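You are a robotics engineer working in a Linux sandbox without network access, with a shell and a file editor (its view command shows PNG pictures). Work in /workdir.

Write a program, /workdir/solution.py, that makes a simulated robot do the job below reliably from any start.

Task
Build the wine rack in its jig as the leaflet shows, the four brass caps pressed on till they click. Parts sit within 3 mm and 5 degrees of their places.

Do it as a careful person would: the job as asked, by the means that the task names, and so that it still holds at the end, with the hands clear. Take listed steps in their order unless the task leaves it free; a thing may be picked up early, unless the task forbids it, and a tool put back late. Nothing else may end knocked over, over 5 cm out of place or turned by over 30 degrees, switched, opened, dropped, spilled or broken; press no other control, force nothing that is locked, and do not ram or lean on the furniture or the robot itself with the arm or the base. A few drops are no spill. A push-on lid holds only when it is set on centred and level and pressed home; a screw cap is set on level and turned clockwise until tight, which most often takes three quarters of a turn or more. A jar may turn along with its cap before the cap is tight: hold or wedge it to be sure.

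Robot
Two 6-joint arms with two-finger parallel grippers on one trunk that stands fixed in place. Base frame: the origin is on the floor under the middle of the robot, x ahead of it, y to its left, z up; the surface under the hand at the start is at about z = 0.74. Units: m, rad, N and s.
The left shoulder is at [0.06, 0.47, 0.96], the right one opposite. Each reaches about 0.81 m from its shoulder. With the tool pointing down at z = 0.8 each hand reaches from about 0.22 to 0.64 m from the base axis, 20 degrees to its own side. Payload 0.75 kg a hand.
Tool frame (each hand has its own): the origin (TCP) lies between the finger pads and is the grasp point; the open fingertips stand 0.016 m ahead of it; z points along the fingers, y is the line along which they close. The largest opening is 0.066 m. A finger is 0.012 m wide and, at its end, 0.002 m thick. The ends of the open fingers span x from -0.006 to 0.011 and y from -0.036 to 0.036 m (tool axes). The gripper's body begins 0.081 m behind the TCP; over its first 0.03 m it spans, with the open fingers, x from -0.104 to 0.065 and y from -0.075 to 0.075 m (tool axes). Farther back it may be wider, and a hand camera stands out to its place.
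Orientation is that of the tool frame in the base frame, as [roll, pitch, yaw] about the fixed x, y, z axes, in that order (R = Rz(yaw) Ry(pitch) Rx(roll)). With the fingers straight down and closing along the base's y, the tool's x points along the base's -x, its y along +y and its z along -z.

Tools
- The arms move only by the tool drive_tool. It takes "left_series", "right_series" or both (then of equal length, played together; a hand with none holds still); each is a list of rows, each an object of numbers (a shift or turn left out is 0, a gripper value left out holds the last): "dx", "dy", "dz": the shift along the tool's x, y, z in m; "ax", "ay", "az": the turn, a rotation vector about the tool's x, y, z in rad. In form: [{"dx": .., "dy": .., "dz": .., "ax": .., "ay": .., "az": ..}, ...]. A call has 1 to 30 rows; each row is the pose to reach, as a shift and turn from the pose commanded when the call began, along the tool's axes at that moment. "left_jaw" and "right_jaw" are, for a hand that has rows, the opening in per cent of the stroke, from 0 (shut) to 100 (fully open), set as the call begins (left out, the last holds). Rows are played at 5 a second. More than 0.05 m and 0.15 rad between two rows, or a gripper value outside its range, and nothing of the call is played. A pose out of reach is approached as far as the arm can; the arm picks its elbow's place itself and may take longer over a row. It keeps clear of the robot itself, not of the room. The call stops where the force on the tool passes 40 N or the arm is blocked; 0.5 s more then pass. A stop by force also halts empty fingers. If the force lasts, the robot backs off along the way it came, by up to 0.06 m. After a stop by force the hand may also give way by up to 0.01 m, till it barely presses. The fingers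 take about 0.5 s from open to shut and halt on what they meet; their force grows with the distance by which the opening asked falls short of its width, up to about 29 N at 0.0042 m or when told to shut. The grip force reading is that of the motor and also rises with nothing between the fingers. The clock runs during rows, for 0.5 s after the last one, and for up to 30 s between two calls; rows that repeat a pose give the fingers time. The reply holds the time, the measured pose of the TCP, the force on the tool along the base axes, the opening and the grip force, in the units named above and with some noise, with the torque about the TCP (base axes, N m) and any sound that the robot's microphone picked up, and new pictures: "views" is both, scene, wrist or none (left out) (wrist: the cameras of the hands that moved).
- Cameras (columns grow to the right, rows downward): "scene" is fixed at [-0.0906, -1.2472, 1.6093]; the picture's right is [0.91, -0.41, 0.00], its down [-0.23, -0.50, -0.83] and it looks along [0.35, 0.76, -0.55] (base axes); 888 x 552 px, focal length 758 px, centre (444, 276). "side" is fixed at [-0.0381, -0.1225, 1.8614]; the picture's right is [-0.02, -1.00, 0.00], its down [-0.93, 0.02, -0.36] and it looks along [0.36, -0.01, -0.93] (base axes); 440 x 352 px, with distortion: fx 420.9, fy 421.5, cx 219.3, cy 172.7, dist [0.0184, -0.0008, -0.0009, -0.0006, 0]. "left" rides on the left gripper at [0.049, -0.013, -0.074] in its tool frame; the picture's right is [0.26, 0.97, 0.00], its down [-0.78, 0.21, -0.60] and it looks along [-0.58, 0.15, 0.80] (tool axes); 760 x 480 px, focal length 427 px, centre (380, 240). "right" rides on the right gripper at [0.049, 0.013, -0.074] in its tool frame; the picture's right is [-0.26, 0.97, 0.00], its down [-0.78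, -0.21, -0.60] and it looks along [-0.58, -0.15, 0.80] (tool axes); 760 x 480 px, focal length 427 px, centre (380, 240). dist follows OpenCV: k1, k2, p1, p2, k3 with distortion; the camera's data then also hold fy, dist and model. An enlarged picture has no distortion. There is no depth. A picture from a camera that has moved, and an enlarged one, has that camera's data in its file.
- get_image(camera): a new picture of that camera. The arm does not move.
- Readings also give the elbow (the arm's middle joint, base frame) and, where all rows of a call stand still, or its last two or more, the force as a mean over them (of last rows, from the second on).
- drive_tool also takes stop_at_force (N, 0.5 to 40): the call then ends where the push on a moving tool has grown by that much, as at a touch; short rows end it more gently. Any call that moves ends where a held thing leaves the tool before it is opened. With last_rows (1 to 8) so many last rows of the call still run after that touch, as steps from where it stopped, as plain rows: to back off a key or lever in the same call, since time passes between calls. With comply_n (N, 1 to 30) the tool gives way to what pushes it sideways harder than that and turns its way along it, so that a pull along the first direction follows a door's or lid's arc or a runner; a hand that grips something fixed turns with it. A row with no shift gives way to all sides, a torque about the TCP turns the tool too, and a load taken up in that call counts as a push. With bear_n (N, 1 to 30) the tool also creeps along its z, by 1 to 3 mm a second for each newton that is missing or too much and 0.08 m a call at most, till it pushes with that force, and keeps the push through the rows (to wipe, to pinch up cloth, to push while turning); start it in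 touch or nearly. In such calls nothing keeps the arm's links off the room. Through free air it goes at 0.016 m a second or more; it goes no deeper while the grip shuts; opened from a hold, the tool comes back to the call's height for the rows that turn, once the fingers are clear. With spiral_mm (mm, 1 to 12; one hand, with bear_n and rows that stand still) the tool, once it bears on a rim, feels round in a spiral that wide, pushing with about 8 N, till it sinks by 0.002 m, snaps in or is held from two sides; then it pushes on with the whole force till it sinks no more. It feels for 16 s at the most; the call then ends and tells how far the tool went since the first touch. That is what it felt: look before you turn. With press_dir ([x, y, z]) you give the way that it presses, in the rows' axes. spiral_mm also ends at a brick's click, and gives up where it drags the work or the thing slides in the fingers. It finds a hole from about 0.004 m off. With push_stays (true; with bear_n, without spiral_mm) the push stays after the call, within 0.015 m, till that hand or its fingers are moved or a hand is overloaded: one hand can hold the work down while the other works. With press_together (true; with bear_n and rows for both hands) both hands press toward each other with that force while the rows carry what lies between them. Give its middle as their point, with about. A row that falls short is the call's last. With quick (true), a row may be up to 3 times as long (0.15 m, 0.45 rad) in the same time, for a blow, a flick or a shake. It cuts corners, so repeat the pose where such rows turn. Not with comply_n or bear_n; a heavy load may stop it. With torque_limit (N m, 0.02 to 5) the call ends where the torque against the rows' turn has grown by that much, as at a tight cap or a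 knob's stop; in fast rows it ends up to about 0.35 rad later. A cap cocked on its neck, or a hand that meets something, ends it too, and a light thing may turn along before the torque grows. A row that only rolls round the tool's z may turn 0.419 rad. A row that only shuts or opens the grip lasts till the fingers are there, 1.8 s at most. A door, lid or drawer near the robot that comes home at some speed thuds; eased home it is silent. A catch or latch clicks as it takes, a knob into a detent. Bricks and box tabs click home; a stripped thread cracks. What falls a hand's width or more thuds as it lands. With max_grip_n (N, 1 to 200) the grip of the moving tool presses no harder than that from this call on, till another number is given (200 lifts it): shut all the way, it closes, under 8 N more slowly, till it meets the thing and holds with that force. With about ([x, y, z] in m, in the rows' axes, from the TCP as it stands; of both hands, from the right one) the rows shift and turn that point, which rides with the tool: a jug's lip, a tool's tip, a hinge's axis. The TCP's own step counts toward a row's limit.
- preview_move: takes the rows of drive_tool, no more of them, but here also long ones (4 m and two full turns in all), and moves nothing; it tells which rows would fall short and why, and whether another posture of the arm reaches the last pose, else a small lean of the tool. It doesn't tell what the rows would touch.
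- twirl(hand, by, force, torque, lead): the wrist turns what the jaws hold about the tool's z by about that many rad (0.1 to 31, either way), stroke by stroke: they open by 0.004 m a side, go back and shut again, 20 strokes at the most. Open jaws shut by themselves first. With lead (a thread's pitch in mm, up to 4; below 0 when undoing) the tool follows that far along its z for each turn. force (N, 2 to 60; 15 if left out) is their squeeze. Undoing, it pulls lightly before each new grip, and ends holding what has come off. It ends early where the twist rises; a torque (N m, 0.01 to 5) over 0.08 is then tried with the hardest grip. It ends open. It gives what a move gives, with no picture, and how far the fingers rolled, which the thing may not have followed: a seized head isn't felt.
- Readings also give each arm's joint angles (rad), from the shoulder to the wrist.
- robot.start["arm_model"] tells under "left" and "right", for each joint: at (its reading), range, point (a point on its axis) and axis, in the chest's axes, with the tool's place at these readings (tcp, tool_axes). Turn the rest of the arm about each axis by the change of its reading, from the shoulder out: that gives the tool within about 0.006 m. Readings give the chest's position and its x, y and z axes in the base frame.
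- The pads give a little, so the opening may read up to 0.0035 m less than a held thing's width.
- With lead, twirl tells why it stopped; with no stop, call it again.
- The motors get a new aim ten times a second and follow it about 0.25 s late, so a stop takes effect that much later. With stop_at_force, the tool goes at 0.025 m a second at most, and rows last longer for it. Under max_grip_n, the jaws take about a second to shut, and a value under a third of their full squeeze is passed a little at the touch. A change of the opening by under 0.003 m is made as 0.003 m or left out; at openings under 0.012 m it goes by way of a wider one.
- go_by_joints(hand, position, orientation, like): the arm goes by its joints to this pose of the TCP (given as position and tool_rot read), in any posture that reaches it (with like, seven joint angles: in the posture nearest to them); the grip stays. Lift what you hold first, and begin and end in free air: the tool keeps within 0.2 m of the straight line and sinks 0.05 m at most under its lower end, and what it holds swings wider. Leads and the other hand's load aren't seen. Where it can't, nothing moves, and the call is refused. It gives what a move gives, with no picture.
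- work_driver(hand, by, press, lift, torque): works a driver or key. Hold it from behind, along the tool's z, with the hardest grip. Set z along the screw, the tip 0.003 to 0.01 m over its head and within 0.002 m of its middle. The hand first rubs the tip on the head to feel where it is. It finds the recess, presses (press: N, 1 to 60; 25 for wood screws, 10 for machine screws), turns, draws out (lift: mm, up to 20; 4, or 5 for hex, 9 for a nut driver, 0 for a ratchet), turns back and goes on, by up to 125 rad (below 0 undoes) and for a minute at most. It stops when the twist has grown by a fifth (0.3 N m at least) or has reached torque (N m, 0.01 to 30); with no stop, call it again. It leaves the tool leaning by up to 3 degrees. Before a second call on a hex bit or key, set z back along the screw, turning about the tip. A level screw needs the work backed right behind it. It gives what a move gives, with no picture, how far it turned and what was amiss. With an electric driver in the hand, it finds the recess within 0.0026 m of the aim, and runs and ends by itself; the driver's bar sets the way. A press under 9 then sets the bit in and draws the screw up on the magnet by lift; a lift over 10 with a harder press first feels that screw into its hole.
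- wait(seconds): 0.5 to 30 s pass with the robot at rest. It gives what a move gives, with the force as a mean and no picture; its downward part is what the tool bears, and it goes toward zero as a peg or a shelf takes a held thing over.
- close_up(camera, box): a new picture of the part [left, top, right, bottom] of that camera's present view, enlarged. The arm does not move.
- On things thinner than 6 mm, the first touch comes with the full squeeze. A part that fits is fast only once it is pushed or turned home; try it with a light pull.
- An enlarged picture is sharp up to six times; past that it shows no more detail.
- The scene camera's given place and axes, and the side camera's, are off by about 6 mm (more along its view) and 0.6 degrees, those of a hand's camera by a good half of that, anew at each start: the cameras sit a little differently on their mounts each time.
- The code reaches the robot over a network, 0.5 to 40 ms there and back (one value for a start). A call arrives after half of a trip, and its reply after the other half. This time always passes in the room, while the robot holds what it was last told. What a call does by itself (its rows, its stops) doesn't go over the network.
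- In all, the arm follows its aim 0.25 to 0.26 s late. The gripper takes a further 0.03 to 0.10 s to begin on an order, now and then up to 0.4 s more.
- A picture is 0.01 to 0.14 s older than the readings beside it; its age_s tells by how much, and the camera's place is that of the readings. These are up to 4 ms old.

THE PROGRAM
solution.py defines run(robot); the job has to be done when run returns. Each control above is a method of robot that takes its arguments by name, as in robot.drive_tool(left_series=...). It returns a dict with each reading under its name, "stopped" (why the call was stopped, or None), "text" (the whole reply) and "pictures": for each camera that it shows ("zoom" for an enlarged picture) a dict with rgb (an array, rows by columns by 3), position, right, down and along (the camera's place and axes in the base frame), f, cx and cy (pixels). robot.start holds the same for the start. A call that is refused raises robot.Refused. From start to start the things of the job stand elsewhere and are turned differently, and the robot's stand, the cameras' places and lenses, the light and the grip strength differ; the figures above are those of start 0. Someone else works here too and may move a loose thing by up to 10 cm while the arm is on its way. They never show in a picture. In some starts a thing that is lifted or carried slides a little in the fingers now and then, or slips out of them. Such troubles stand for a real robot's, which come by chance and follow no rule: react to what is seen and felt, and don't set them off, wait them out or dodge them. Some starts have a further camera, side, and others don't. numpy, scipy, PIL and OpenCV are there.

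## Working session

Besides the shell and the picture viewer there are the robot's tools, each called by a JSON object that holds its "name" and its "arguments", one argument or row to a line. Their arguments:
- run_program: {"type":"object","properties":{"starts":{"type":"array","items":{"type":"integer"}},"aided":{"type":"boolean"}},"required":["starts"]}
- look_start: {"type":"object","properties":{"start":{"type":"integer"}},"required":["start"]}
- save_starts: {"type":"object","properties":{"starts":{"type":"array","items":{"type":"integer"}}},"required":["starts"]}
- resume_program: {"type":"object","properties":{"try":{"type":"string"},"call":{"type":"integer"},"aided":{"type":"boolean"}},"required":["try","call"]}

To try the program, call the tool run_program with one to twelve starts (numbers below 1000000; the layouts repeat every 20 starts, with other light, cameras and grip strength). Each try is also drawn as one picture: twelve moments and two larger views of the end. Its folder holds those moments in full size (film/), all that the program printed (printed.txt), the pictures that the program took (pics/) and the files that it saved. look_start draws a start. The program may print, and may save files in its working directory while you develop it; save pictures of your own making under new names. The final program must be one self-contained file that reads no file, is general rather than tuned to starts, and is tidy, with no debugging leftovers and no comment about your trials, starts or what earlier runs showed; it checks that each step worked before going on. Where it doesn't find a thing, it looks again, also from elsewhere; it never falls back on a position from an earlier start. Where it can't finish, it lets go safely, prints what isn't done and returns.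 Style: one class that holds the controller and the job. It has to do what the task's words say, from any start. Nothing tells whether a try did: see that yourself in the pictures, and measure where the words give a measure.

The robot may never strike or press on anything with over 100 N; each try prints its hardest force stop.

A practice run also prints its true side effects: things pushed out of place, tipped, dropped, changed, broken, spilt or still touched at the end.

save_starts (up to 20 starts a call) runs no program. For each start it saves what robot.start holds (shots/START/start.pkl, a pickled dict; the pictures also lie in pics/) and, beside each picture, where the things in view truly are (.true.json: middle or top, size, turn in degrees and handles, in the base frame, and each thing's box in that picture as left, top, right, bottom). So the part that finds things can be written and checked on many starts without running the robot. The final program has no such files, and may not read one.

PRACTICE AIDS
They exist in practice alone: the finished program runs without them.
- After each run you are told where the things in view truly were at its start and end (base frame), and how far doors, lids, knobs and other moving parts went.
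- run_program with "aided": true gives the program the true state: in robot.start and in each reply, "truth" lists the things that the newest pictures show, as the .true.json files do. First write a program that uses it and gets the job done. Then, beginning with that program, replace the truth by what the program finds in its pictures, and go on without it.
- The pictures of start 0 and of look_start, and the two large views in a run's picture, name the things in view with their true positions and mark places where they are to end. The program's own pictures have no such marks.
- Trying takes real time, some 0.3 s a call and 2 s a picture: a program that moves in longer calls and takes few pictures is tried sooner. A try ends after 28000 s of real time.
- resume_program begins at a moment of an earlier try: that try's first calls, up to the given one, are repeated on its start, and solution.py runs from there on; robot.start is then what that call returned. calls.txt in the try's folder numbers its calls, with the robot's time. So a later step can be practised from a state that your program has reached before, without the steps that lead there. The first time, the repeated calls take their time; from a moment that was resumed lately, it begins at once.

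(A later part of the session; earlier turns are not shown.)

```bash
cd /workdir/dev; cat src/g_plan.py
```

```text
    # ------------------------------------------------------------ planning

    def stance_costs(self, arm, handling, jaws, obstacles, worst=1):
        """What it costs to take or leave a part with the jaws at these poses; infinite from worst mm amiss."""
        stages = [lifted(handling.kind, jaws)]
        if obstacles:
            stages += [jaws @ shift(z=-share * handling.back) for share in (0, .5, 1)]
        q, short = self.joints_for(arm, np.array(stages))
        short = short.max(0) / MM
        costs = np.where(short > worst - 1, np.inf, strain(q).max(0) + short)
        for stage in q if obstacles else ():
            use = np.isfinite(costs)
            room = self.room(arm, stage[use], handling.opening, obstacles, enough=5 * MM) / MM
            costs[use] += np.where(room < -worst, np.inf, (1 - room / 5) ** 2)
        return costs

    def site_costs(self, handling, poses, obstacles=()):
        """The costs of having a part at a pose, or at each of several: by arm, pose, symmetric turn and grip."""
        jaws = (poses[..., None, :, :] @ handling.turns)[..., None, :, :] @ handling.grips
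        return np.array([self.stance_costs(arm, handling, jaws, obstacles) for arm in self.arms]) + handling.costs / 2

    def best_move(self, part, handling, taking, leaving, target):
        """The cheapest arm and grip for a move, from the costs at its two ends; after setbacks, also others."""
        costs = taking + leaving.min(1, keepdims=True)
        whims = self.rng.random((len(costs), 1, costs.shape[2])) * 2 * max(self.setbacks - 1, 0)
        a, turned, k = np.unravel_index((costs + whims).argmin(), costs.shape)
        return Record(cost=costs[a, turned, k], arm=self.arms[a], part=part, target=target,
                      grip=handling.turns[turned] @ handling.grips[k])

    def scene_at(self, index, without=None):
        """The obstacles that there will be when a seat's turn comes."""
        wanted = {each.kind for each in SEATS[index:]}
        present = [thing for thing in self.obstacles()
                   if thing is not without and (thing not in self.loose or thing.kind in wanted)]
        return present + [body(each.kind, each.pose) for each in SEATS[len(self.built):index]]

    def assign(self, kind):
        """The direct moves that fill the open seats of a kind most cheaply, in the seats' order."""
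        handling, parts = HANDLING[kind], [part for part in self.loose if part.kind == kind]
        moves = []
        for index in [k for k in range(len(self.built), len(SEATS)) if SEATS[k].kind == kind][:len(parts)]:
            if not moves or SEATS[index - 1].kind != kind:
                takings = [self.site_costs(handling, world(part), self.scene_at(index, part)) for part in parts]
            leaving = self.site_costs(handling, SEATS[index].pose, self.scene_at(index))
            moves.append([self.best_move(part, handling, taking, leaving, SEATS[index])
                          for part, taking in zip(parts, takings)])
        costs = np.array([[min(move.cost, 2 * DETOUR) for move in row] for row in moves]).reshape(len(moves), len(parts))
        costs[:1] += [[10 * np.isinf(move.cost) * (kind == 'post') for move in row] for row in moves[:1]]
        return [moves[i][k] for i, k in zip(*linear_sum_assignment(costs))]

    def skewed_grip(self, part, obstacles):
        """A way to hold, a little askew, a part that no square grip reaches."""
        handling, bar = HANDLING[part.kind], part.kind in BARS
        lo = np.array([-np.pi, -.09 * bar, 2 * MM, -55 * DEG, -15 * DEG])
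        hi = np.array([np.pi, .09 * bar, 6 * MM, 45 * DEG, 15 * DEG])
        choices = []
        for arm in self.arms:
            trials = self.rng.uniform(lo, hi, (1500, 5))
            for scale in (.06, .04, .02, .01, 0):
                yaws = np.round(trials[:, 0] / np.pi) * np.pi if bar else trials[:, 0]
                grips = turn(2, yaws) @ np.array([grip_pose(part.kind, *row[1:]) for row in trials])
                costs = self.stance_costs(arm, handling, world(part) @ grips, obstacles, 15 if scale else 2)
                costs += (trials[:, 4] / hi[4]) ** 2 + (trials[:, 2] / hi[2]) ** 2 + (trials[:, 1] / .1) ** 2
                best = np.argsort(costs)[:30]
                trials = np.clip(np.tile(trials[best], (8, 1)) + scale * (hi - lo) * self.rng.normal(size=(240, 5)), lo, hi)
            choices.append((grips[best[0]], costs[best[0]]))
        grips, costs = map(np.array, zip(*choices))
        taking = np.full((2, len(handling.turns), 2), np.inf)
        taking[[0, 1], 0, [0, 1]] = costs
        return Record(**{**vars(handling), 'grips': grips, 'costs': np.zeros(2)}), taking

    def free_spots(self, part, obstacles):
        """Poses on the table at which the part would lie clear of everything."""
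        places = MAP_GRID[::6, ::6][self.ground[::6, ::6]]
        poses = np.array([shift(x, y) @ turn(2, np.copysign(90 * DEG, y)) for x, y in places]).reshape(-1, 4, 4)
        poses, shape = poses @ HANDLING[part.kind].rests[0], part.shape
        points = carry(poses, np.r_[shape.filling, skin(box(shape.lo - 8 * MM, shape.hi + 8 * MM), .015)])
        others = [thing for thing in obstacles if thing not in (part, self.table)]
        clear = clearance(points, np.zeros(points.shape[1]), others) > 5 * MM
        return poses[clear & self.on_ground(points).all(1)]

    @staticmethod
    def tipping(bar, roll, spots):
        """Shallow grips for a bar that lies rolled, and poses on one edge from which it tips toward lying right."""
        square = HANDLING[bar.kind]
        grips = turn(0, -roll) @ shift(z=8 * MM) @ square.turns[:, None] @ square.grips
        handling = Record(**{**vars(square), 'grips': grips.reshape(-1, 4, 4), 'costs': np.tile(square.costs, 2)})
        return handling, shift(z=3.5 * MM) @ spots @ turn(0, roll - np.copysign(TIPPING, roll))

    def detour(self, part, target):
        """The move to a spot on the table from which the part can go on to its seat when that one's turn comes."""
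        index = [each is target for each in SEATS].index(True)
        now, later = self.scene_at(len(self.built), part), self.scene_at(index, part)
        square = handling = HANDLING[part.kind]
        spots = drops = self.free_spots(part, now + later)
        roll = np.arctan2(*part.pose[2, 1:3])
        if part.kind in BARS and abs(roll) > TIPPING:
            spots = np.r_[spots, spots @ turn(2, np.pi)]
            handling, drops = self.tipping(part, roll, spots)
        taking, best = self.site_costs(handling, part.pose, now), Record(cost=np.inf)
        if taking.min() > 2 * DETOUR and part.kind != 'post' and handling is square:
            handling, taking = min((handling, taking), self.skewed_grip(part, now), key=lambda way: way[1].min())
        if taking.min() == np.inf or not len(spots):
            return best
        leaving = self.site_costs(square, target.pose, later).min(1, keepdims=True)
        estimate = sum((self.site_costs(way, poses) + end[:, None]).min((0, 2, 3)) for way, poses, end in
                       ((handling, drops, taking.min(1, keepdims=True)), (square, spots, leaving)))
        estimate += DETOUR + np.linalg.norm(spots[:, :2, 3] - part.pose[:2, 3], axis=1) / 2
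        for _ in range(25):
            k = estimate.argmin()
            if estimate[k] + .2 >= best.cost:
                break
            move = self.best_move(part, handling, taking, self.site_costs(handling, drops[k], now),
                                  Record(kind=part.kind, pose=drops[k], depth=0))
            move.cost += DETOUR + (self.site_costs(square, spots[k], later) + leaving).min()
            best = move if move.cost < best.cost else best
            estimate += np.linalg.norm(spots[:, :2, 3] - spots[k, :2, 3], axis=1) < .05
            estimate[k] = np.inf
        return best

    @staticmethod
    def on_table(part):
        handling = HANDLING[part.kind]
        return carry(part.pose, handling.middle)[2] < TABLE_Z + handling.size[2] / 2 + 4 * MM

    def sockets(self):
        return [self.holder.pose @ shift(y=y * MM) for y in HOLDER_HOLES] if self.holder else []

    def astray(self, part):
        """Whether a loose part is elsewhere than on the table or in the holder."""
        return not (self.on_table(part) or any(np.abs(T - part.pose)[:3, 3].max() < 5 * MM for T in self.sockets()))

    def rescue(self, part):
        """The move that takes a part to the next seat of its kind or to a free spot, or None."""
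        target = next(each for each in SEATS[len(self.built):] if each.kind == part.kind)
        handling, obstacles = HANDLING[part.kind], self.scene_at(len(self.built), part)
        moves = [self.detour(part, target)]
        if target is SEATS[len(self.built)]:
            moves.append(self.best_move(part, handling, self.site_costs(handling, part.pose, obstacles),
                                        self.site_costs(handling, target.pose, obstacles), target))
        move = min(moves, key=lambda each: each.cost)
        return move if move.cost < np.inf else None

    def plan(self):
        """The next move: one that brings out a part which the growing rack would shut in, or one for the next seat."""
        kind = SEATS[len(self.built)].kind
        for part in filter(self.astray, self.loose):
            return self.rescue(part)
        for later in ('cap', *BARS) if kind == 'post' else ('cap',):
            if later not in self.handy and later != kind:
                awkward = [move for move in self.assign(later) if move.cost > 2 * DETOUR]
                for move in awkward:
                    detour = self.detour(move.part, move.target)
                    if detour.cost < move.cost:
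                        return detour
                if not awkward:
                    self.handy.add(later)
        moves = self.assign(kind)
        for move in moves[:1]:
            if move.cost > 2 * DETOUR and (self.on_table(move.part) or move.cost == np.inf):
                move = min(move, self.detour(move.part, move.target), key=lambda each: each.cost)
            if move.cost < np.inf:
                return move
        return next(filter(None, (self.rescue(move.part) for move in moves[1:])), None)
```

```bash
cd /workdir/dev; cat src/h_work.py src/z_end.py
```

```text
    # ------------------------------------------------------------ taking a part

    def take(self, move):
        """Picks a part up; tells whether the hand holds it."""
        arm, part, handling = move.arm, move.part, HANDLING[move.part.kind]
        marks, grasp = carry(part.pose, part.shape.marks), part.pose @ move.grip
        stages = np.array([grasp @ shift(z=-handling.back), grasp, lifted(part.kind, grasp)])
        if not self.travel(arm, self.joints_for(arm, stages)[0], handling.opening):
            return False
        view = self.picture(arm)
        self.locate_jaws(view)
        if not (self.observe([view], part) and self.apart(part)):
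            return self.lose(part)
        if part.kind in BARS and self.on_table(part):
            align_along(view, part, self.things())
        if self.seated(part) or np.linalg.norm(carry(part.pose, part.shape.marks) - marks, axis=1).max() > 5 * MM:
            self.handy.discard(part.kind)
            return False
        grasp = part.pose @ move.grip
        if self.settle(arm, grasp @ shift(z=-handling.back / 2), 2 * MM, 2) and self.settle(arm, grasp, 1.2 * MM, 4):
            self.set_jaws(arm, 0)
            if self.grips(arm, part):
                return self.lift(arm, part, move.grip)
            self.set_jaws(arm, handling.opening)
        self.withdraw(arm, handling)
        return False

    @staticmethod
    def grips(arm, part):
        return -4.5 * MM < arm.width - HANDLING[part.kind].width < 3 * MM

    def lift(self, arm, part, grip):
        """Raises the gripped part, which squares itself between the pads; tells whether it stays in the hand."""
        pose = inverse(world(arm.jaws)) @ part.pose
        closing = pose[:3, :3] @ (grip[:3, 1].round() if part.kind in BARS else unit(grip[:3, 1] * [1, 1, 0]))
        part.pose = PAD @ step_pose(np.r_[0, 0, 0, np.cross(closing, [0, 1, 0])]) @ inverse(PAD) @ pose
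        part.pose[1, 3] = 0
        self.loose.remove(part)
        part.parent, arm.held, arm.grip.pose, arm.grip.cov = arm.grip, part, shift(), TAKEN
        self.drive(arm, self.line(arm, lifted(part.kind, world(arm.jaws))))
        if self.grips(arm, part) and not self.observe([self.picture(arm)], part):
            arm.grip.cov = TAKEN + SLIDE
        return self.grips(arm, part)

    def withdraw(self, arm, handling):
        self.drive(arm, self.line(arm, world(arm.jaws) @ shift(z=-handling.back)))

    # ------------------------------------------------------------ putting it in its place

    def place_for(self, target):
        """A seat's pose, shifted and turned to suit the parts below it as they were seen."""
        marks = carry(target.pose, SHAPES[target.kind].marks)
        below = np.concatenate([carry(part.pose, part.shape.marks) for part in self.built[::-1]] + [np.ones((1, 3))])
        distance = np.linalg.norm(marks[:, None] + [0, 0, target.depth] - below, axis=2)
        meets = distance.min(1) < 25 * MM
        if not meets.any():
            return target.pose
        levers = marks[meets] - marks[meets].mean(0)
        offsets = (below[distance.argmin(1)] - marks)[meets] * [1, 1, 0]
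        yaw = np.cross(levers, offsets)[:, 2].sum() / ((levers ** 2).sum() + 1e-6)
        return shift(*offsets.mean(0)) @ target.pose @ turn(2, yaw)

    def post_watcher(self, arm, marks, postures):
        """Takes an arm to where it sees the marks, clear of the other arm in these postures; tells whether it is."""
        worker, focus, crowd = self.other(arm), marks.mean(0), []
        for q in postures:
            frames, jaws = self.true_links(worker, q), self.jaws_at(worker, q)
            poses = [jaws @ part.pose for part in worker.fingers + [worker.palm]] + [frames[3], frames[1]]
            crowd.append([Frame(pose, shape=part.shape) for pose, part in zip(poses, self.parts_of(worker))])
        toward = np.arctan2(*(arm.base.pose[:3, 3] - focus)[1::-1])
        eyes = [focus + carry(turn(2, toward + side * DEG) @ turn(1, -rise * DEG), [distance, 0, 0])
                for side in range(-60, 61, 20) for rise in (30, 42, 55) for distance in (.24, .29, .34)]
        q = np.r_[[arm.q], self.viewpoints(arm, eyes, focus, 17 * DEG)]
        q = q[self.room(arm, q, arm.width, sum(crowd, []), enough=.05) > .035]
        cameras = self.true_links(arm, q)[6] @ arm.camera.pose
        local = carry(inverse(cameras), marks)
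        pixels = local[..., :2] / local[..., 2:] * arm.lens.f + arm.lens.centre
        bare = cast(Record(**vars(arm.lens), blinds=arm.fingers), pixels.reshape(-1, 2) + [0, 30], [])[2] < 0
        framed = ((pixels > 40) & (pixels < arm.lens.size - 40)).all(2) & bare.reshape(pixels.shape[:2])
        sights = cameras[:, None, :3, 3] - marks
        rays = marks[:, None] + unit(sights)[:, :, None] * np.arange(.03, .2, .01)[:, None]
        shut = [part for part in self.built if part.kind == 'post'] + crowd[1]
        free = clearance(rays.reshape(-1, *rays.shape[2:]), np.zeros(rays.shape[2]), shut).reshape(framed.shape)
        cost = (2 * (1 - framed * np.clip(free / .01, 0, 1)).mean(1) + 5 * np.linalg.norm(sights, axis=2).mean(1)
                + np.abs(unit(sights)[..., 2] - .6).mean(1) + strain(q) / 2 + .03 * np.abs(q - arm.q).sum(1)
                - .3 * (q == arm.q).all(1))
        return any((goal == arm.q).all() or self.travel(arm, [goal]) for goal in q[np.argsort(cost)[:4]])

    def inspect(self, arm, part, watcher, thorough=False):
        """Looks at a part from the working hand and, enlarged, from the watching one; tells whether it shows."""
        views = [self.picture(arm)]
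        if watcher:
            marks = carry(world(part), box(part.shape.lo, part.shape.hi))
            pixels = project(watcher.lens, marks)[0]
            zoom = np.clip((watcher.lens.size / (np.ptp(pixels, axis=0) + 100)).min(), 1, 2.2)
            views.append(self.picture(watcher, (pixels.min(0) + pixels.max(0)) / 2, zoom))
        return self.observe(views, part, thorough)

    def put(self, arm, target):
        """Carries the held part to its place and sets it in; tells whether it is there."""
        part, handling, self.clicked = arm.held, HANDLING[target.kind], False
        stances = target.pose @ handling.turns @ inverse(arm.grip.pose @ part.pose)
        turned = handling.turns[self.stance_costs(arm, handling, stances, self.obstacles(), 8).argmin()]

        def goal(height):
            return shift(z=height) @ self.place_for(target) @ turned @ inverse(arm.grip.pose @ part.pose)

        postures = self.joints_for(arm, np.array([goal(target.depth + 25 * MM), goal(target.depth), goal(0),
                                                  goal(0) @ shift(z=-handling.back)]))[0]
        if not self.travel(arm, postures):
            return False
        marks = carry(shift(z=target.depth) @ target.pose, part.shape.marks)
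        seen = not target.depth and self.inspect(arm, part, None)
        watcher = self.other(arm) if not seen and self.post_watcher(self.other(arm), marks, postures) else None
        if not (seen or self.inspect(arm, part, watcher) or not target.depth):
            return False
        self.settle(arm, goal(target.depth + 6 * MM), 1.5 * MM, 2)
        if not target.depth:
            self.inspect(arm, part, watcher)
            self.settle(arm, goal(0), 1.2 * MM, 2)
            down = self.miss(arm, goal(0))[:, 2].max() > -4 * MM
            return down and self.grips(arm, part) and self.release(arm, target, watcher)
        for _ in range(8):
            if not (self.grips(arm, part) and self.inspect(arm, part, watcher)):
                return False
            if self.enter(arm, goal, target, watcher) and self.lower(arm, goal, target, watcher):
                return self.release(arm, target, watcher)
            rise = self.miss(arm, goal(target.depth + 5 * MM))[:, 2].max()
            self.drive(arm, self.line(arm, shift(z=max(rise, 0)) @ world(arm.jaws)))
        return False

    def enter(self, arm, goal, target, watcher):
        """Dips the held part lightly into its seat, anew from above where it meets a rim; tells whether it is in."""
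        entry, aside = target.depth - 5 * MM, np.zeros(2)
        for attempt in range(5):
            over, down = [shift(*aside) @ goal(height) for height in (target.depth + 3 * MM, entry)]
            self.drive(arm, np.r_[self.line(arm, over), self.line(arm, down, 3 * MM, over)])
            miss = self.miss(arm, goal(entry))
            if -miss[:, 2].mean() < 2.7 * MM:
                return self.reached(arm, goal, entry, watcher)
            aside += np.clip(.7 * miss.mean(0)[:2], -2 * MM, 2 * MM)
        return False

    def reached(self, arm, goal, height, watcher):
        """Whether the pictures show both ends of the held part down at a height over its seat."""
        return self.inspect(arm, arm.held, watcher, True) and -self.miss(arm, goal(height))[:, 2].min() < 2.7 * MM

    def lower(self, arm, goal, target, watcher):
        """Lets the held part down from the mouth of its seat; tells whether it is home."""
        for _ in range(3):
            if -self.miss(arm, goal(0))[:, 2].min() < 1.5 * MM:
                return True
            self.drive(arm, self.line(arm, goal(-1 * MM), 5 * MM))
            if self.reached(arm, goal, 0, watcher):
                return True
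        return False

    def release(self, arm, target, watcher):
        """Lets go of the held part, draws back and presses a cap home; tells whether the part is in its place."""
        part, handling = arm.held, HANDLING[target.kind]
        part.pose, part.cov, part.parent, arm.held = world(part), spread(1.5, 1), None, None
        self.loose.append(part)
        self.set_jaws(arm, handling.opening)
        self.withdraw(arm, handling)
        seen = self.inspect(arm, part, watcher, True)
        if target is not SEATS[len(self.built)]:
            return self.rest(part) if seen and target.pose[2, 2] > .99 else self.lose(part)
        if part.kind == 'cap':
            if not (self.clicked or self.press(arm, part)):
                return self.lose(part)
            part.pose = self.place_for(target) @ shift(z=-PROUD * MM)
            return self.adopt(part, part.pose)
        return self.seated(part) if seen else self.lose(part)

    def rest(self, part):
        """Makes a part that was set on the table lie on it exactly; tells whether it is there or in the holder."""
        if self.on_table(part):
            yaw = np.arctan2(*part.pose[1::-1, 0])
            part.pose = shift(*part.pose[:2, 3]) @ turn(2, yaw) @ HANDLING[part.kind].rests[0]
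            part.cov = lying(part.pose, 1.5, .5)
        return not self.astray(part)

    def seated(self, part):
        """Whether a loose wooden part lies in the next seat, which makes it one of the rack."""
        target = SEATS[len(self.built)]
        poses = target.pose @ HANDLING[target.kind].turns
        pose = poses[np.abs(poses - part.pose).sum((1, 2)).argmin()]
        off = np.abs(carry(part.pose, part.shape.marks) - carry(pose, part.shape.marks)).max()
        return part.kind == target.kind != 'cap' and off < 3.5 * MM and self.adopt(part, pose)

    def adopt(self, part, pose):
        self.loose.remove(part)
        self.built.append(part)
        self.seats[part], part.cov = Frame(pose), SEATED
        return True

    def press(self, arm, cap):
        """Presses a cap home with the shut fingertips; tells whether it clicked."""
        start = world(arm.jaws)
        tip = FINGERTIP[carry(start, FINGERTIP)[:, 2].argmin()]
        self.set_jaws(arm, 0)
        for _ in range(3):
            goal = shift(*carry(cap.pose, [0, 0, CAP_HEIGHT * MM]) - carry(start, tip)) @ start
            over = shift(z=6 * MM) @ goal
            if self.settle(arm, over, 1.2 * MM, 4):
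                self.drive(arm, self.line(arm, shift(z=-1 * MM) @ goal, 3 * MM))
                self.push(arm, goal, tip)
            self.drive(arm, np.r_[self.line(arm, over), self.line(arm, start, start=over)])
            if self.clicked or not self.observe([self.picture(arm)], cap):
                break
        return self.clicked

    def push(self, arm, goal, tip):
        """Bears straight down with a fingertip, harder and harder, till there is a click or the tip strays."""
        slack = np.zeros(6)
        for force in range(3, 28, 3):
            miss = carry(goal, tip) - carry(world(arm.jaws), tip)
            if self.clicked or np.hypot(*miss[:2]) > 6 * MM or miss[2] > 10 * MM:
                break
            q = self.joints_for(arm, shift(z=-miss[2]) @ goal)[0]
            frames, lead = links(q), leads(q) + arm.leads
            give = -force * rises(frames, carry(frames[6], tip)) / STIFFNESS
            slack += .7 * (q - arm.q)
            aim = q + slack + give + lead.mean(0) + np.tanh(give / .004) * (lead[1] - lead[0]) / 2
            if self.play(arm, [aim] * 3)['stopped']:
                break

    def lose(self, part):
        """Gives a part up for lost, keeping in mind where it was last."""
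        self.lost.append(body(part.kind, world(part), spread(4, 2)))
        self.fallen |= self.astray(self.lost[-1])
        self.handy.discard(part.kind)
        self.loose = [each for each in self.loose if each is not part]
        for arm in self.arms:
            arm.held = None if arm.held is part else arm.held
        return False

    def set_aside(self, arm):
        """Puts the held part down where it can be taken again: a post in the holder, else on the table."""
        part, handling, obstacles = arm.held, HANDLING[arm.held.kind], self.obstacles()
        sockets = [T for T in self.sockets() if part.kind == 'post' and self.apart(body('post', T))]
        for spots, depth in ((np.array(sockets), LOWER_TENON * MM), (self.free_spots(part, obstacles), 0)):
            if not (len(spots) and arm.held):
                continue
            stances = spots[:, None] @ handling.turns @ inverse(arm.grip.pose @ part.pose)
            costs = np.linalg.norm(spots[:, :3, 3] - world(part)[:3, 3], axis=1)
            best = np.argsort(costs + self.stance_costs(arm, handling, stances, ()).min(1))[:60]
            costs = costs[best] + self.stance_costs(arm, handling, stances[best], obstacles, 4).min(1)
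            for spot in spots[best[np.argsort(costs)[:np.isfinite(costs).sum()]]][:3]:
                if arm.held and self.grips(arm, part):
                    self.put(arm, Record(kind=part.kind, pose=spot, depth=depth))

    def let_go(self, arm):
        """Lowers the held part till it or the hand is about to touch something, and opens the hand."""
        part, start = arm.held, world(arm.jaws)
        path = self.line(arm, shift(z=-start[2, 3]) @ start, 3 * MM)
        free = np.cumprod(self.room(arm, path, arm.width, self.obstacles(), part) > 0).sum()
        if free:
            self.drive(arm, path[:free][::-3][::-1])
        self.lose(part)
        self.set_jaws(arm, HANDLING[part.kind].opening)
        self.drive(arm, self.line(arm, shift(z=.03) @ start))

    def free_hands(self):
        for arm in self.arms:
            if arm.held and self.grips(arm, arm.held):
                self.set_aside(arm)
            if arm.held and self.grips(arm, arm.held):
                self.let_go(arm)
            if arm.held:
                self.lose(arm.held)

    # ------------------------------------------------------------ the job

    def step(self):
        """Makes the next move; tells whether it worked."""
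        move = self.plan()
        return move is not None and self.take(move) and self.put(move.arm, move.target)

    def build(self):
        """Fills the seats in the leaflet's order, looking over the table anew when setbacks add up."""
        for _ in range(MOST_MOVES):
            done = len(self.built)
            if done == len(SEATS) or self.setbacks > MOST_SETBACKS:
                break
            self.seek(everywhere=self.setbacks % 3 == 2)
            worked = any(map(self.seated, self.loose)) or self.step()
            self.free_hands()
            self.setbacks = 0 if len(self.built) > done else self.setbacks + (not worked)

    def run(self):
        try:
            self.find_jig()
            self.build()
        except (RuntimeError, ValueError, self.robot.Refused) as error:
            print('Stopped:', error)
        self.free_hands()
        for arm in self.arms:
            self.make_way(arm)
        missing = ', '.join(each.kind for each in SEATS[len(self.built):])
        print(f'Not done. Still to be fitted: {missing}.' if missing else 'The rack is built and all caps have clicked.')

def run(robot):
    RackBuilder(robot).run()
```

```bash
cd /workdir/runs/023_start36; grep -nE 'PLAN|False|LOSE|survey|STOP|HEARD|failed|ASIDE|LETGO|EXC|END' dbg.txt | head -80; cat /workdir/dev/w_dev.py
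```

```text
15:289 462 survey [] []
16:289 462 PLAN 4 middle right cost 0.4 tilt -24 roll 0 at [-20.0,0.0,0.6] from [70.8,-277.5,0.1] to [0.0,0.0,9.0] 15.6s
34:321 537 PLAN 5 key left cost 0.1 tilt 18 roll 0 at [20.0,0.0,0.3] from [135.1,298.2,0.3] to [0.0,0.0,9.0] 1.3s
52:356 588 PLAN 6 middle left cost 4.1 tilt -168 roll 0 at [68.0,-0.0,-7.9] from [52.3,314.9,0.6] to [128.0,284.0,4.5] 8.9s
63:379 633  LOSE middle [116.9,283.8,2.8]
64:379 633  release False [-11.1,-0.2,-1.7]
68:393 660 survey [] []
69:393 660 PLAN 6 post left cost 0.1 tilt 36 roll 0 at [0.0,-0.0,50.0] from [183.5,174.9,13.3] to [-104.0,-104.0,18.0] 16.2s
87:424 725 PLAN 7 middle left cost 5.1 tilt -12 roll -57 at [-52.0,7.9,0.0] from [115.1,284.5,1.8] to [128.0,284.0,4.5] 9.7s
98:448 780  LOSE middle [109.3,274.3,9.9]
99:448 780  release False [-18.7,-9.7,5.4]
103:463 816 survey [] []
104:463 816 PLAN 7 post left cost 0.2 tilt 36 roll 0 at [0.0,-0.0,50.0] from [183.1,124.9,13.6] to [-104.0,104.0,18.0] 2.9s
122:496 874 PLAN 8 post left cost 1.9 tilt 54 roll 0 at [0.0,0.0,94.0] from [183.1,25.6,13.4] to [104.0,-104.0,18.0] 1.3s
140:529 930 PLAN 9 post left cost 0.4 tilt 42 roll 0 at [0.0,0.0,50.1] from [183.1,75.4,13.6] to [104.0,104.0,18.0] 0.7s
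158:564 997 PLAN 10 rail left cost 0.8 tilt 36 roll 0 at [52.0,0.0,1.0] from [-99.9,309.2,0.4] to [104.0,0.0,132.0] 1.1s
161:572 1011   settle False 4 [[-1.8,-3.2,-3.8],[-1.8,-3.2,-3.8]]
162:573 1013  take False width 29.4
163:573 1013 PLAN 10 rail left cost 0.8 tilt 36 roll 0 at [52.0,0.0,1.0] from [-99.5,309.2,0.7] to [104.0,0.0,132.0] 0.9s
166:581 1024   settle False 4 [[-2.6,-0.7,-4.0],[-2.6,-0.7,-4.0]]
167:582 1026  take False width 29.4
182:629 1095 survey [] []
183:629 1095 PLAN 10 rail left cost 0.8 tilt 36 roll 0 at [36.0,0.0,1.0] from [-100.0,308.6,0.6] to [104.0,0.0,132.0] 1.2s
201:660 1141 PLAN 11 rail left cost 0.0 tilt 6 roll 0 at [-20.0,0.0,-0.5] from [-159.8,241.7,-0.0] to [-104.0,0.0,132.0] 0.5s
219:692 1194 PLAN 12 cross left cost 0.0 tilt 6 roll 0 at [20.0,0.0,-0.5] from [-20.8,316.7,0.1] to [0.0,104.0,132.0] 0.9s
223:700 1210    STOP stopped in row 6 (left hand): the held thing left the tool; the commanded pose is now the 
224:700 1210  take False width 0.0
225:700 1210  LOSE cross [-18.5,316.1,36.2]
229:712 1229 survey [] []
230:712 1229 PLAN 12 cross left cost 0.0 tilt 6 roll 0 at [20.0,0.0,-0.5] from [-22.7,319.9,1.0] to [0.0,104.0,132.0] 1.0s
248:743 1285 PLAN 13 cross right cost 0.0 tilt 6 roll 0 at [20.0,0.0,-0.5] from [24.7,-279.5,0.2] to [0.0,-104.0,132.0] 0.5s
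266:773 1335 PLAN 14 middle left cost 0.1 tilt 24 roll 0 at [20.0,0.0,0.6] from [117.3,283.2,0.2] to [0.0,0.0,132.0] 0.4s
283:806 1392 PLAN 15 key right cost 0.2 tilt 24 roll 0 at [-20.0,0.0,0.6] from [145.2,-330.4,0.1] to [0.0,0.0,132.0] 0.5s
289:823 1425    STOP stopped in row 7 (right hand): the held thing left the tool; the commanded pose is now the
290:823 1425    HEARD thud
291:823 1425   travel failed right [-0.63 -0.03 -0.01  0.07  0.26 -0.49]
292:823 1425  LOSE key [144.7,-313.5,188.1]
293:827 1431   obs False r 0.0mm 0.00d  0.4s
296:833 1440 survey [] []
297:833 1440 PLAN 15 key right cost 2.1 tilt -0 roll -57 at [-20.0,7.0,0.0] from [111.6,-395.7,1.9] to [-160.0,-652.0,4.5] 12.1s
307:853 1493   obs False r 0.0mm 0.00d part [0.0,0.0,-0.0] [-0.0, -0.0, 0.0]  [sup 0.41 part 54,67/131 fill 0.64] [sup 0.42 part 54,70/130 fill 0.63] [sup 0.43 part 56,72/131 fill 0.60] 1.0s
308:853 1493  LOSE key [-160.4,-652.3,5.2]
309:853 1493  release False [-0.4,-0.3,0.7]
312:864 1512   obs False l 0.0mm 0.00d  0.6s
314:870 1519   obs False l 0.0mm 0.00d  0.6s
319:887 1545   obs False r 0.0mm 0.00d  0.6s
321:893 1553   obs False r 0.0mm 0.00d  0.4s
322:896 1556   obs False r 0.0mm 0.00d  0.5s
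324:903 1569   obs False r 0.0mm 0.00d  0.1s
325:906 1573   obs False r 0.0mm 0.00d  0.1s
326:910 1580   obs False r 0.0mm 0.00d  0.1s
327:910 1580 survey [] []
328:910 1580 PLAN 15 key right cost 0.2 tilt 30 roll 0 at [-36.0,0.0,0.8] from [-146.6,-595.5,1.0] to [0.0,0.0,132.0] 0.4s
330:913 1598  take False width 30.1
331:913 1598 PLAN 15 key right cost 0.4 tilt -24 roll 0 at [-20.0,0.0,0.6] from [-147.0,-625.1,1.0] to [0.0,0.0,132.0] 0.4s
338:930 1631   obs False r 0.0mm 0.00d l 0.0mm 0.00d part [0.0,-0.0,-0.0] [0.0, -0.0, -0.0]  [sup 0.59 part 118,211/352 fill 0.69] [sup 0.56 part 95,140/361 fill 0.69] [sup 0.56 part 107,160/354 fill 0.63] [sup 0.60 part 130,222/354 fill 0.68] 4.2s
339:930 1631  ASIDE
346:942 1654 PLAN 15 key right cost 0.3 tilt 12 roll 0 at [36.0,0.0,-0.1] from [6.0,-291.2,1.0] to [0.0,0.0,132.0] 0.5s
348:945 1659  take False width 30.4
351:957 1680   obs False l 0.0mm 0.00d  0.3s
353:963 1688   obs False l 0.0mm 0.00d  0.5s
363:992 1728 survey [] []
364:992 1728 PLAN 15 key right cost 0.3 tilt -24 roll 0 at [-20.0,0.0,0.6] from [6.5,-265.8,0.9] to [0.0,0.0,132.0] 0.6s
382:1022 1773 PLAN 16 cap right cost 0.0 tilt 12 roll 0 at [0.0,0.0,7.9] from [-84.7,-176.7,-8.6] to [-104.0,-104.0,143.0] 2.0s
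404:1059 1827    HEARD snap
408:1060 1829 PLAN 17 cap left cost 0.0 tilt 18 roll 0 at [0.0,-0.0,8.3] from [180.7,364.6,-8.2] to [-104.0,104.0,143.0] 1.4s
429:1100 1896    HEARD snap
433:1101 1898 PLAN 18 cap right cost 0.3 tilt 30 roll 0 at [0.0,0.0,8.8] from [198.5,-250.2,-8.1] to [104.0,-104.0,143.0] 0.9s
453:1142 1968    HEARD snap
457:1143 1970 PLAN 19 cap left cost 0.7 tilt 36 roll 0 at [0.0,0.0,9.0] from [-160.1,43.5,-8.5] to [104.0,104.0,143.0] 0.5s
478:1178 2023    HEARD snap
482:1179 2026 END built 20 cpu 317

import pickle, time, sys, types, os, traceback, io
_m=types.ModuleType('rackdev'); _m.Frame=Frame; Frame.__module__='rackdev'; sys.modules['rackdev']=_m
class _P(pickle.Pickler):
    def persistent_id(self,o):
        if isinstance(o,Record):
            for k,v in SHAPES.items():
                if o is v: return ('shape',k)
            for k,v in enumerate(SEATS):
                if o is v: return ('seat',k)
class _U(pickle.Unpickler):
    def persistent_load(self,p): return SHAPES[p[1]] if p[0]=='shape' else SEATS[p[1]]
class Counter:
    def __init__(s,robot,log): s.r=robot; s.n=0; s.log=log; s.start=robot.start; s.Refused=robot.Refused; s.t=0; s.all=[]; s.drives=[]
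    def __getattr__(s,name):
        def call(**k):
            s.n+=1; w=time.time(); r=getattr(s.r,name)(**k); s.t=r.get('time',s.t); s.last=r
            s.all.append((s.n,name,time.time()-w,k,{a:b for a,b in r.items() if a!='pictures'},{c:camera_pose(p) for c,p in r.get('pictures',{}).items()}))
            if r.get('stopped'): s.log('   STOP',r['stopped'][:90])
            if r.get('heard'): s.log('   HEARD',r['heard'])
            return r
        return call
def mm(v): return str((np.asarray(v)/MM).round(1).tolist()).replace(' ','')
def overlay(view,things):
    im=np.ascontiguousarray(view.rgb[...,::-1].astype(np.uint8))
    s=samples(view,things,things,5)
    for p,k in zip(s.pixel,s.thing): cv2.circle(im,(int(round(p[0]*16)),int(round(p[1]*16))),8,(255,0,255) if things[k].parent else (255,255,0),-1,cv2.LINE_AA,4)
    return im
class Dev(RackBuilder):
    def log(self,*a): print('%d %.0f'%(self.robot.n,self.robot.t),*a,file=self.f,flush=True)
    def state(self): return {k:v for k,v in vars(self).items() if k not in('robot','f','dip','pushing')}|dict(calls=self.robot.n)
    def save(self,name,extra=None):
        with open(name,'wb') as f: _P(f).dump((self.state(),extra))
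    def shows(self,views,part,result):
        k=self.things().index(part); self.note+=' [sup %.2f part %d,%d/%d fill %.2f]'%(result.support,result.found[:,k].sum(),result.crisp[:,k].sum(),result.due[:,k].sum(),filled(views,part,self.things()))
        return super().shows(views,part,result)
    def observe(self,views,part=None,thorough=False):
        e=[v.arm.hand.pose for v in views]; t=time.process_time(); self.note=''
        if KEEP and part: self.save('obs%d.pkl'%self.robot.n,([Record(**{**vars(v),'chance':None,'rgb':cv2.imencode('.jpg',v.rgb.astype(np.uint8),[1,97])[1]}) for v in views],part,thorough))
        if part: mover=part.parent or part; p=mover.pose
        ok=super().observe(views,part,thorough)
        out=[]
        for v,x in zip(views,e):
            d=pose_step(inverse(x)@v.arm.hand.pose); out.append('%s %.1fmm %.2fd'%(v.arm.name[0],np.linalg.norm(d[:3])/MM,np.linalg.norm(d[3:])/DEG))
        if part: d=pose_step(inverse(p)@mover.pose); out.append('part %s %s'%(mm(d[:3]),(d[3:]/DEG).round(1).tolist()))
        self.log('  obs',ok,*out,self.note,'%.1fs'%(time.process_time()-t))
        ims=[cv2.resize(overlay(v,self.things()),(760,480)) for v in views]
        cv2.imwrite('o%04d.jpg'%self.robot.n,np.hstack(ims),[1,85])
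        return ok
    def settle(self,arm,goal,*a):
        n=self.robot.n; ok=super().settle(arm,goal,*a); m=self.miss(arm,goal); self.log('  settle',ok,self.robot.n-n,mm(m[[0,-1]])); return ok
    def enter(self,arm,goal,target,watcher):
        self.dip=lambda:self.log('  dip',mm(self.miss(arm,goal(target.depth))[[0,-1]]))
        self.dip()
        ok=super().enter(arm,goal,target,watcher); del self.dip; self.log(' enter',ok,mm(self.miss(arm,goal(target.depth))[[0,-1]])); return ok
    def drive(self,arm,path,learning=False,**k):
        q0,f0=arm.q.copy(),arm.leads.copy()
        r=super().drive(arm,path,learning,**k)
        self.robot.drives.append((self.robot.n,arm.name,q0,np.array(path),f0,arm.q.copy(),learning,bool(arm.held),None if arm.aim is None else arm.aim.copy()))
        if hasattr(self,'dip'): self.dip()
        return r
    def lower(self,arm,goal,target,watcher):
        ok=super().lower(arm,goal,target,watcher); self.log(' lower',ok,mm(self.miss(arm,goal(0))[[0,-1]])); return ok
    def release(self,arm,target,watcher):
        p=arm.held; ok=super().release(arm,target,watcher); self.log(' release',ok,mm(p.pose[:3,3]-target.pose[:3,3])); return ok
    def post_watcher(self,arm,marks,postures):
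        t=time.process_time(); ok=super().post_watcher(arm,marks,postures); self.log(' watcher',ok,mm(world(arm.camera)[:3,3]-marks.mean(0)),'%.1fs'%(time.process_time()-t)); return ok
    def travel(self,arm,postures,width=None):
        ok=super().travel(arm,postures,width)
        if not ok: self.log('  travel failed',arm.name,(arm.q-postures[0]).round(2)); self.save('route%d.pkl'%self.robot.n,(arm,postures,width))
        return ok
    def plan(self):
        self.save('state%d.pkl'%self.robot.n); pickle.dump(self.robot.all,open('all.pkl','wb')); pickle.dump(self.robot.drives,open('drives.pkl','wb'))
        if len(self.built)>=UNTIL: raise SystemError('until')
        t=time.process_time(); m=super().plan()
        if m is None: self.log('PLAN none'); return m
        g=m.grip@PAD
        self.log('PLAN',len(self.built),m.part.kind,m.arm.name,'cost %.1f tilt %.0f roll %.0f'%(m.cost,np.degrees(np.arctan2(g[2,0],-g[2,2])),np.degrees(g[2,1])),'at',mm(g[:3,3]),'from',mm(m.part.pose[:3,3]),'to',mm(m.target.pose[:3,3]),'%.1fs'%(time.process_time()-t)); return m
    def take(self,move):
        ok=super().take(move); self.log(' take',ok,'width',mm(move.arm.width)); return ok
    def push(self,arm,goal,tip):
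        self.pushing=lambda r:self.log('  push',mm(carry(goal,tip)-carry(world(arm.jaws),tip)),(pose_step(inverse(goal)@world(arm.jaws))[3:]/DEG).round(1).tolist(),r[arm.name+'_contact_force'],((arm.aim-arm.q-(leads(arm.q)+arm.leads).mean(0))*1e3).round().astype(int).tolist() if arm.aim is not None else '')
        f=links(arm.q); self.log('  levers',rises(f,carry(f[6],tip)).round(2).tolist())
        super().push(arm,goal,tip); del self.pushing
    def play(self,*a,**k):
        r=super().play(*a,**k)
        if hasattr(self,'pushing'): self.pushing(r)
        return r
    def press(self,arm,cap):
        ok=super().press(arm,cap); self.log(' press',ok); return ok
    def lose(self,part):
        self.log(' LOSE',part.kind,mm(world(part)[:3,3])); return super().lose(part)
    def survey(self,views,guesses=()):
        if self.built or self.loose: self.save('views%d.pkl'%self.robot.n,[Record(**{**vars(v),'chance':None,'rgb':cv2.imencode('.jpg',v.rgb.astype(np.uint8),[1,97])[1]}) for v in views])
        super().survey(views,guesses); self.log('survey',[k for k in HANDLING if self.lacking(k)],[(g.kind,mm(g.pose[:3,3])) for g in self.lost])
    def let_go(self,arm): self.log(' LETGO'); super().let_go(arm)
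    def set_aside(self,arm): self.log(' ASIDE'); super().set_aside(arm)
    def build(self):
        try: super().build()
        except Exception: self.log('EXC',traceback.format_exc()[-1200:]); raise
    def __init__(self,robot):
        self.f=open('dbg.txt','w'); r=Counter(robot,self.log)
        if RESUME:
            vars(self).update(_U(open(RESUME,'rb')).load()[0]); self.robot=r; r.n=self.calls; vars(self).setdefault('fallen',True)
        else:
            self.robot=r; super().__init__(r)
    def go(self):
        try: self.build() if RESUME else self.run()
        except Exception: self.log(traceback.format_exc()[-1200:])
        pickle.dump(self.robot.all,open('all.pkl','wb')); pickle.dump(self.robot.drives,open('drives.pkl','wb')); self.log('END built',len(self.built),'cpu %.0f'%time.process_time()); print('built',len(self.built))
RESUME=None
KEEP=True
UNTIL=99
def run(robot): Dev(robot).go()
```

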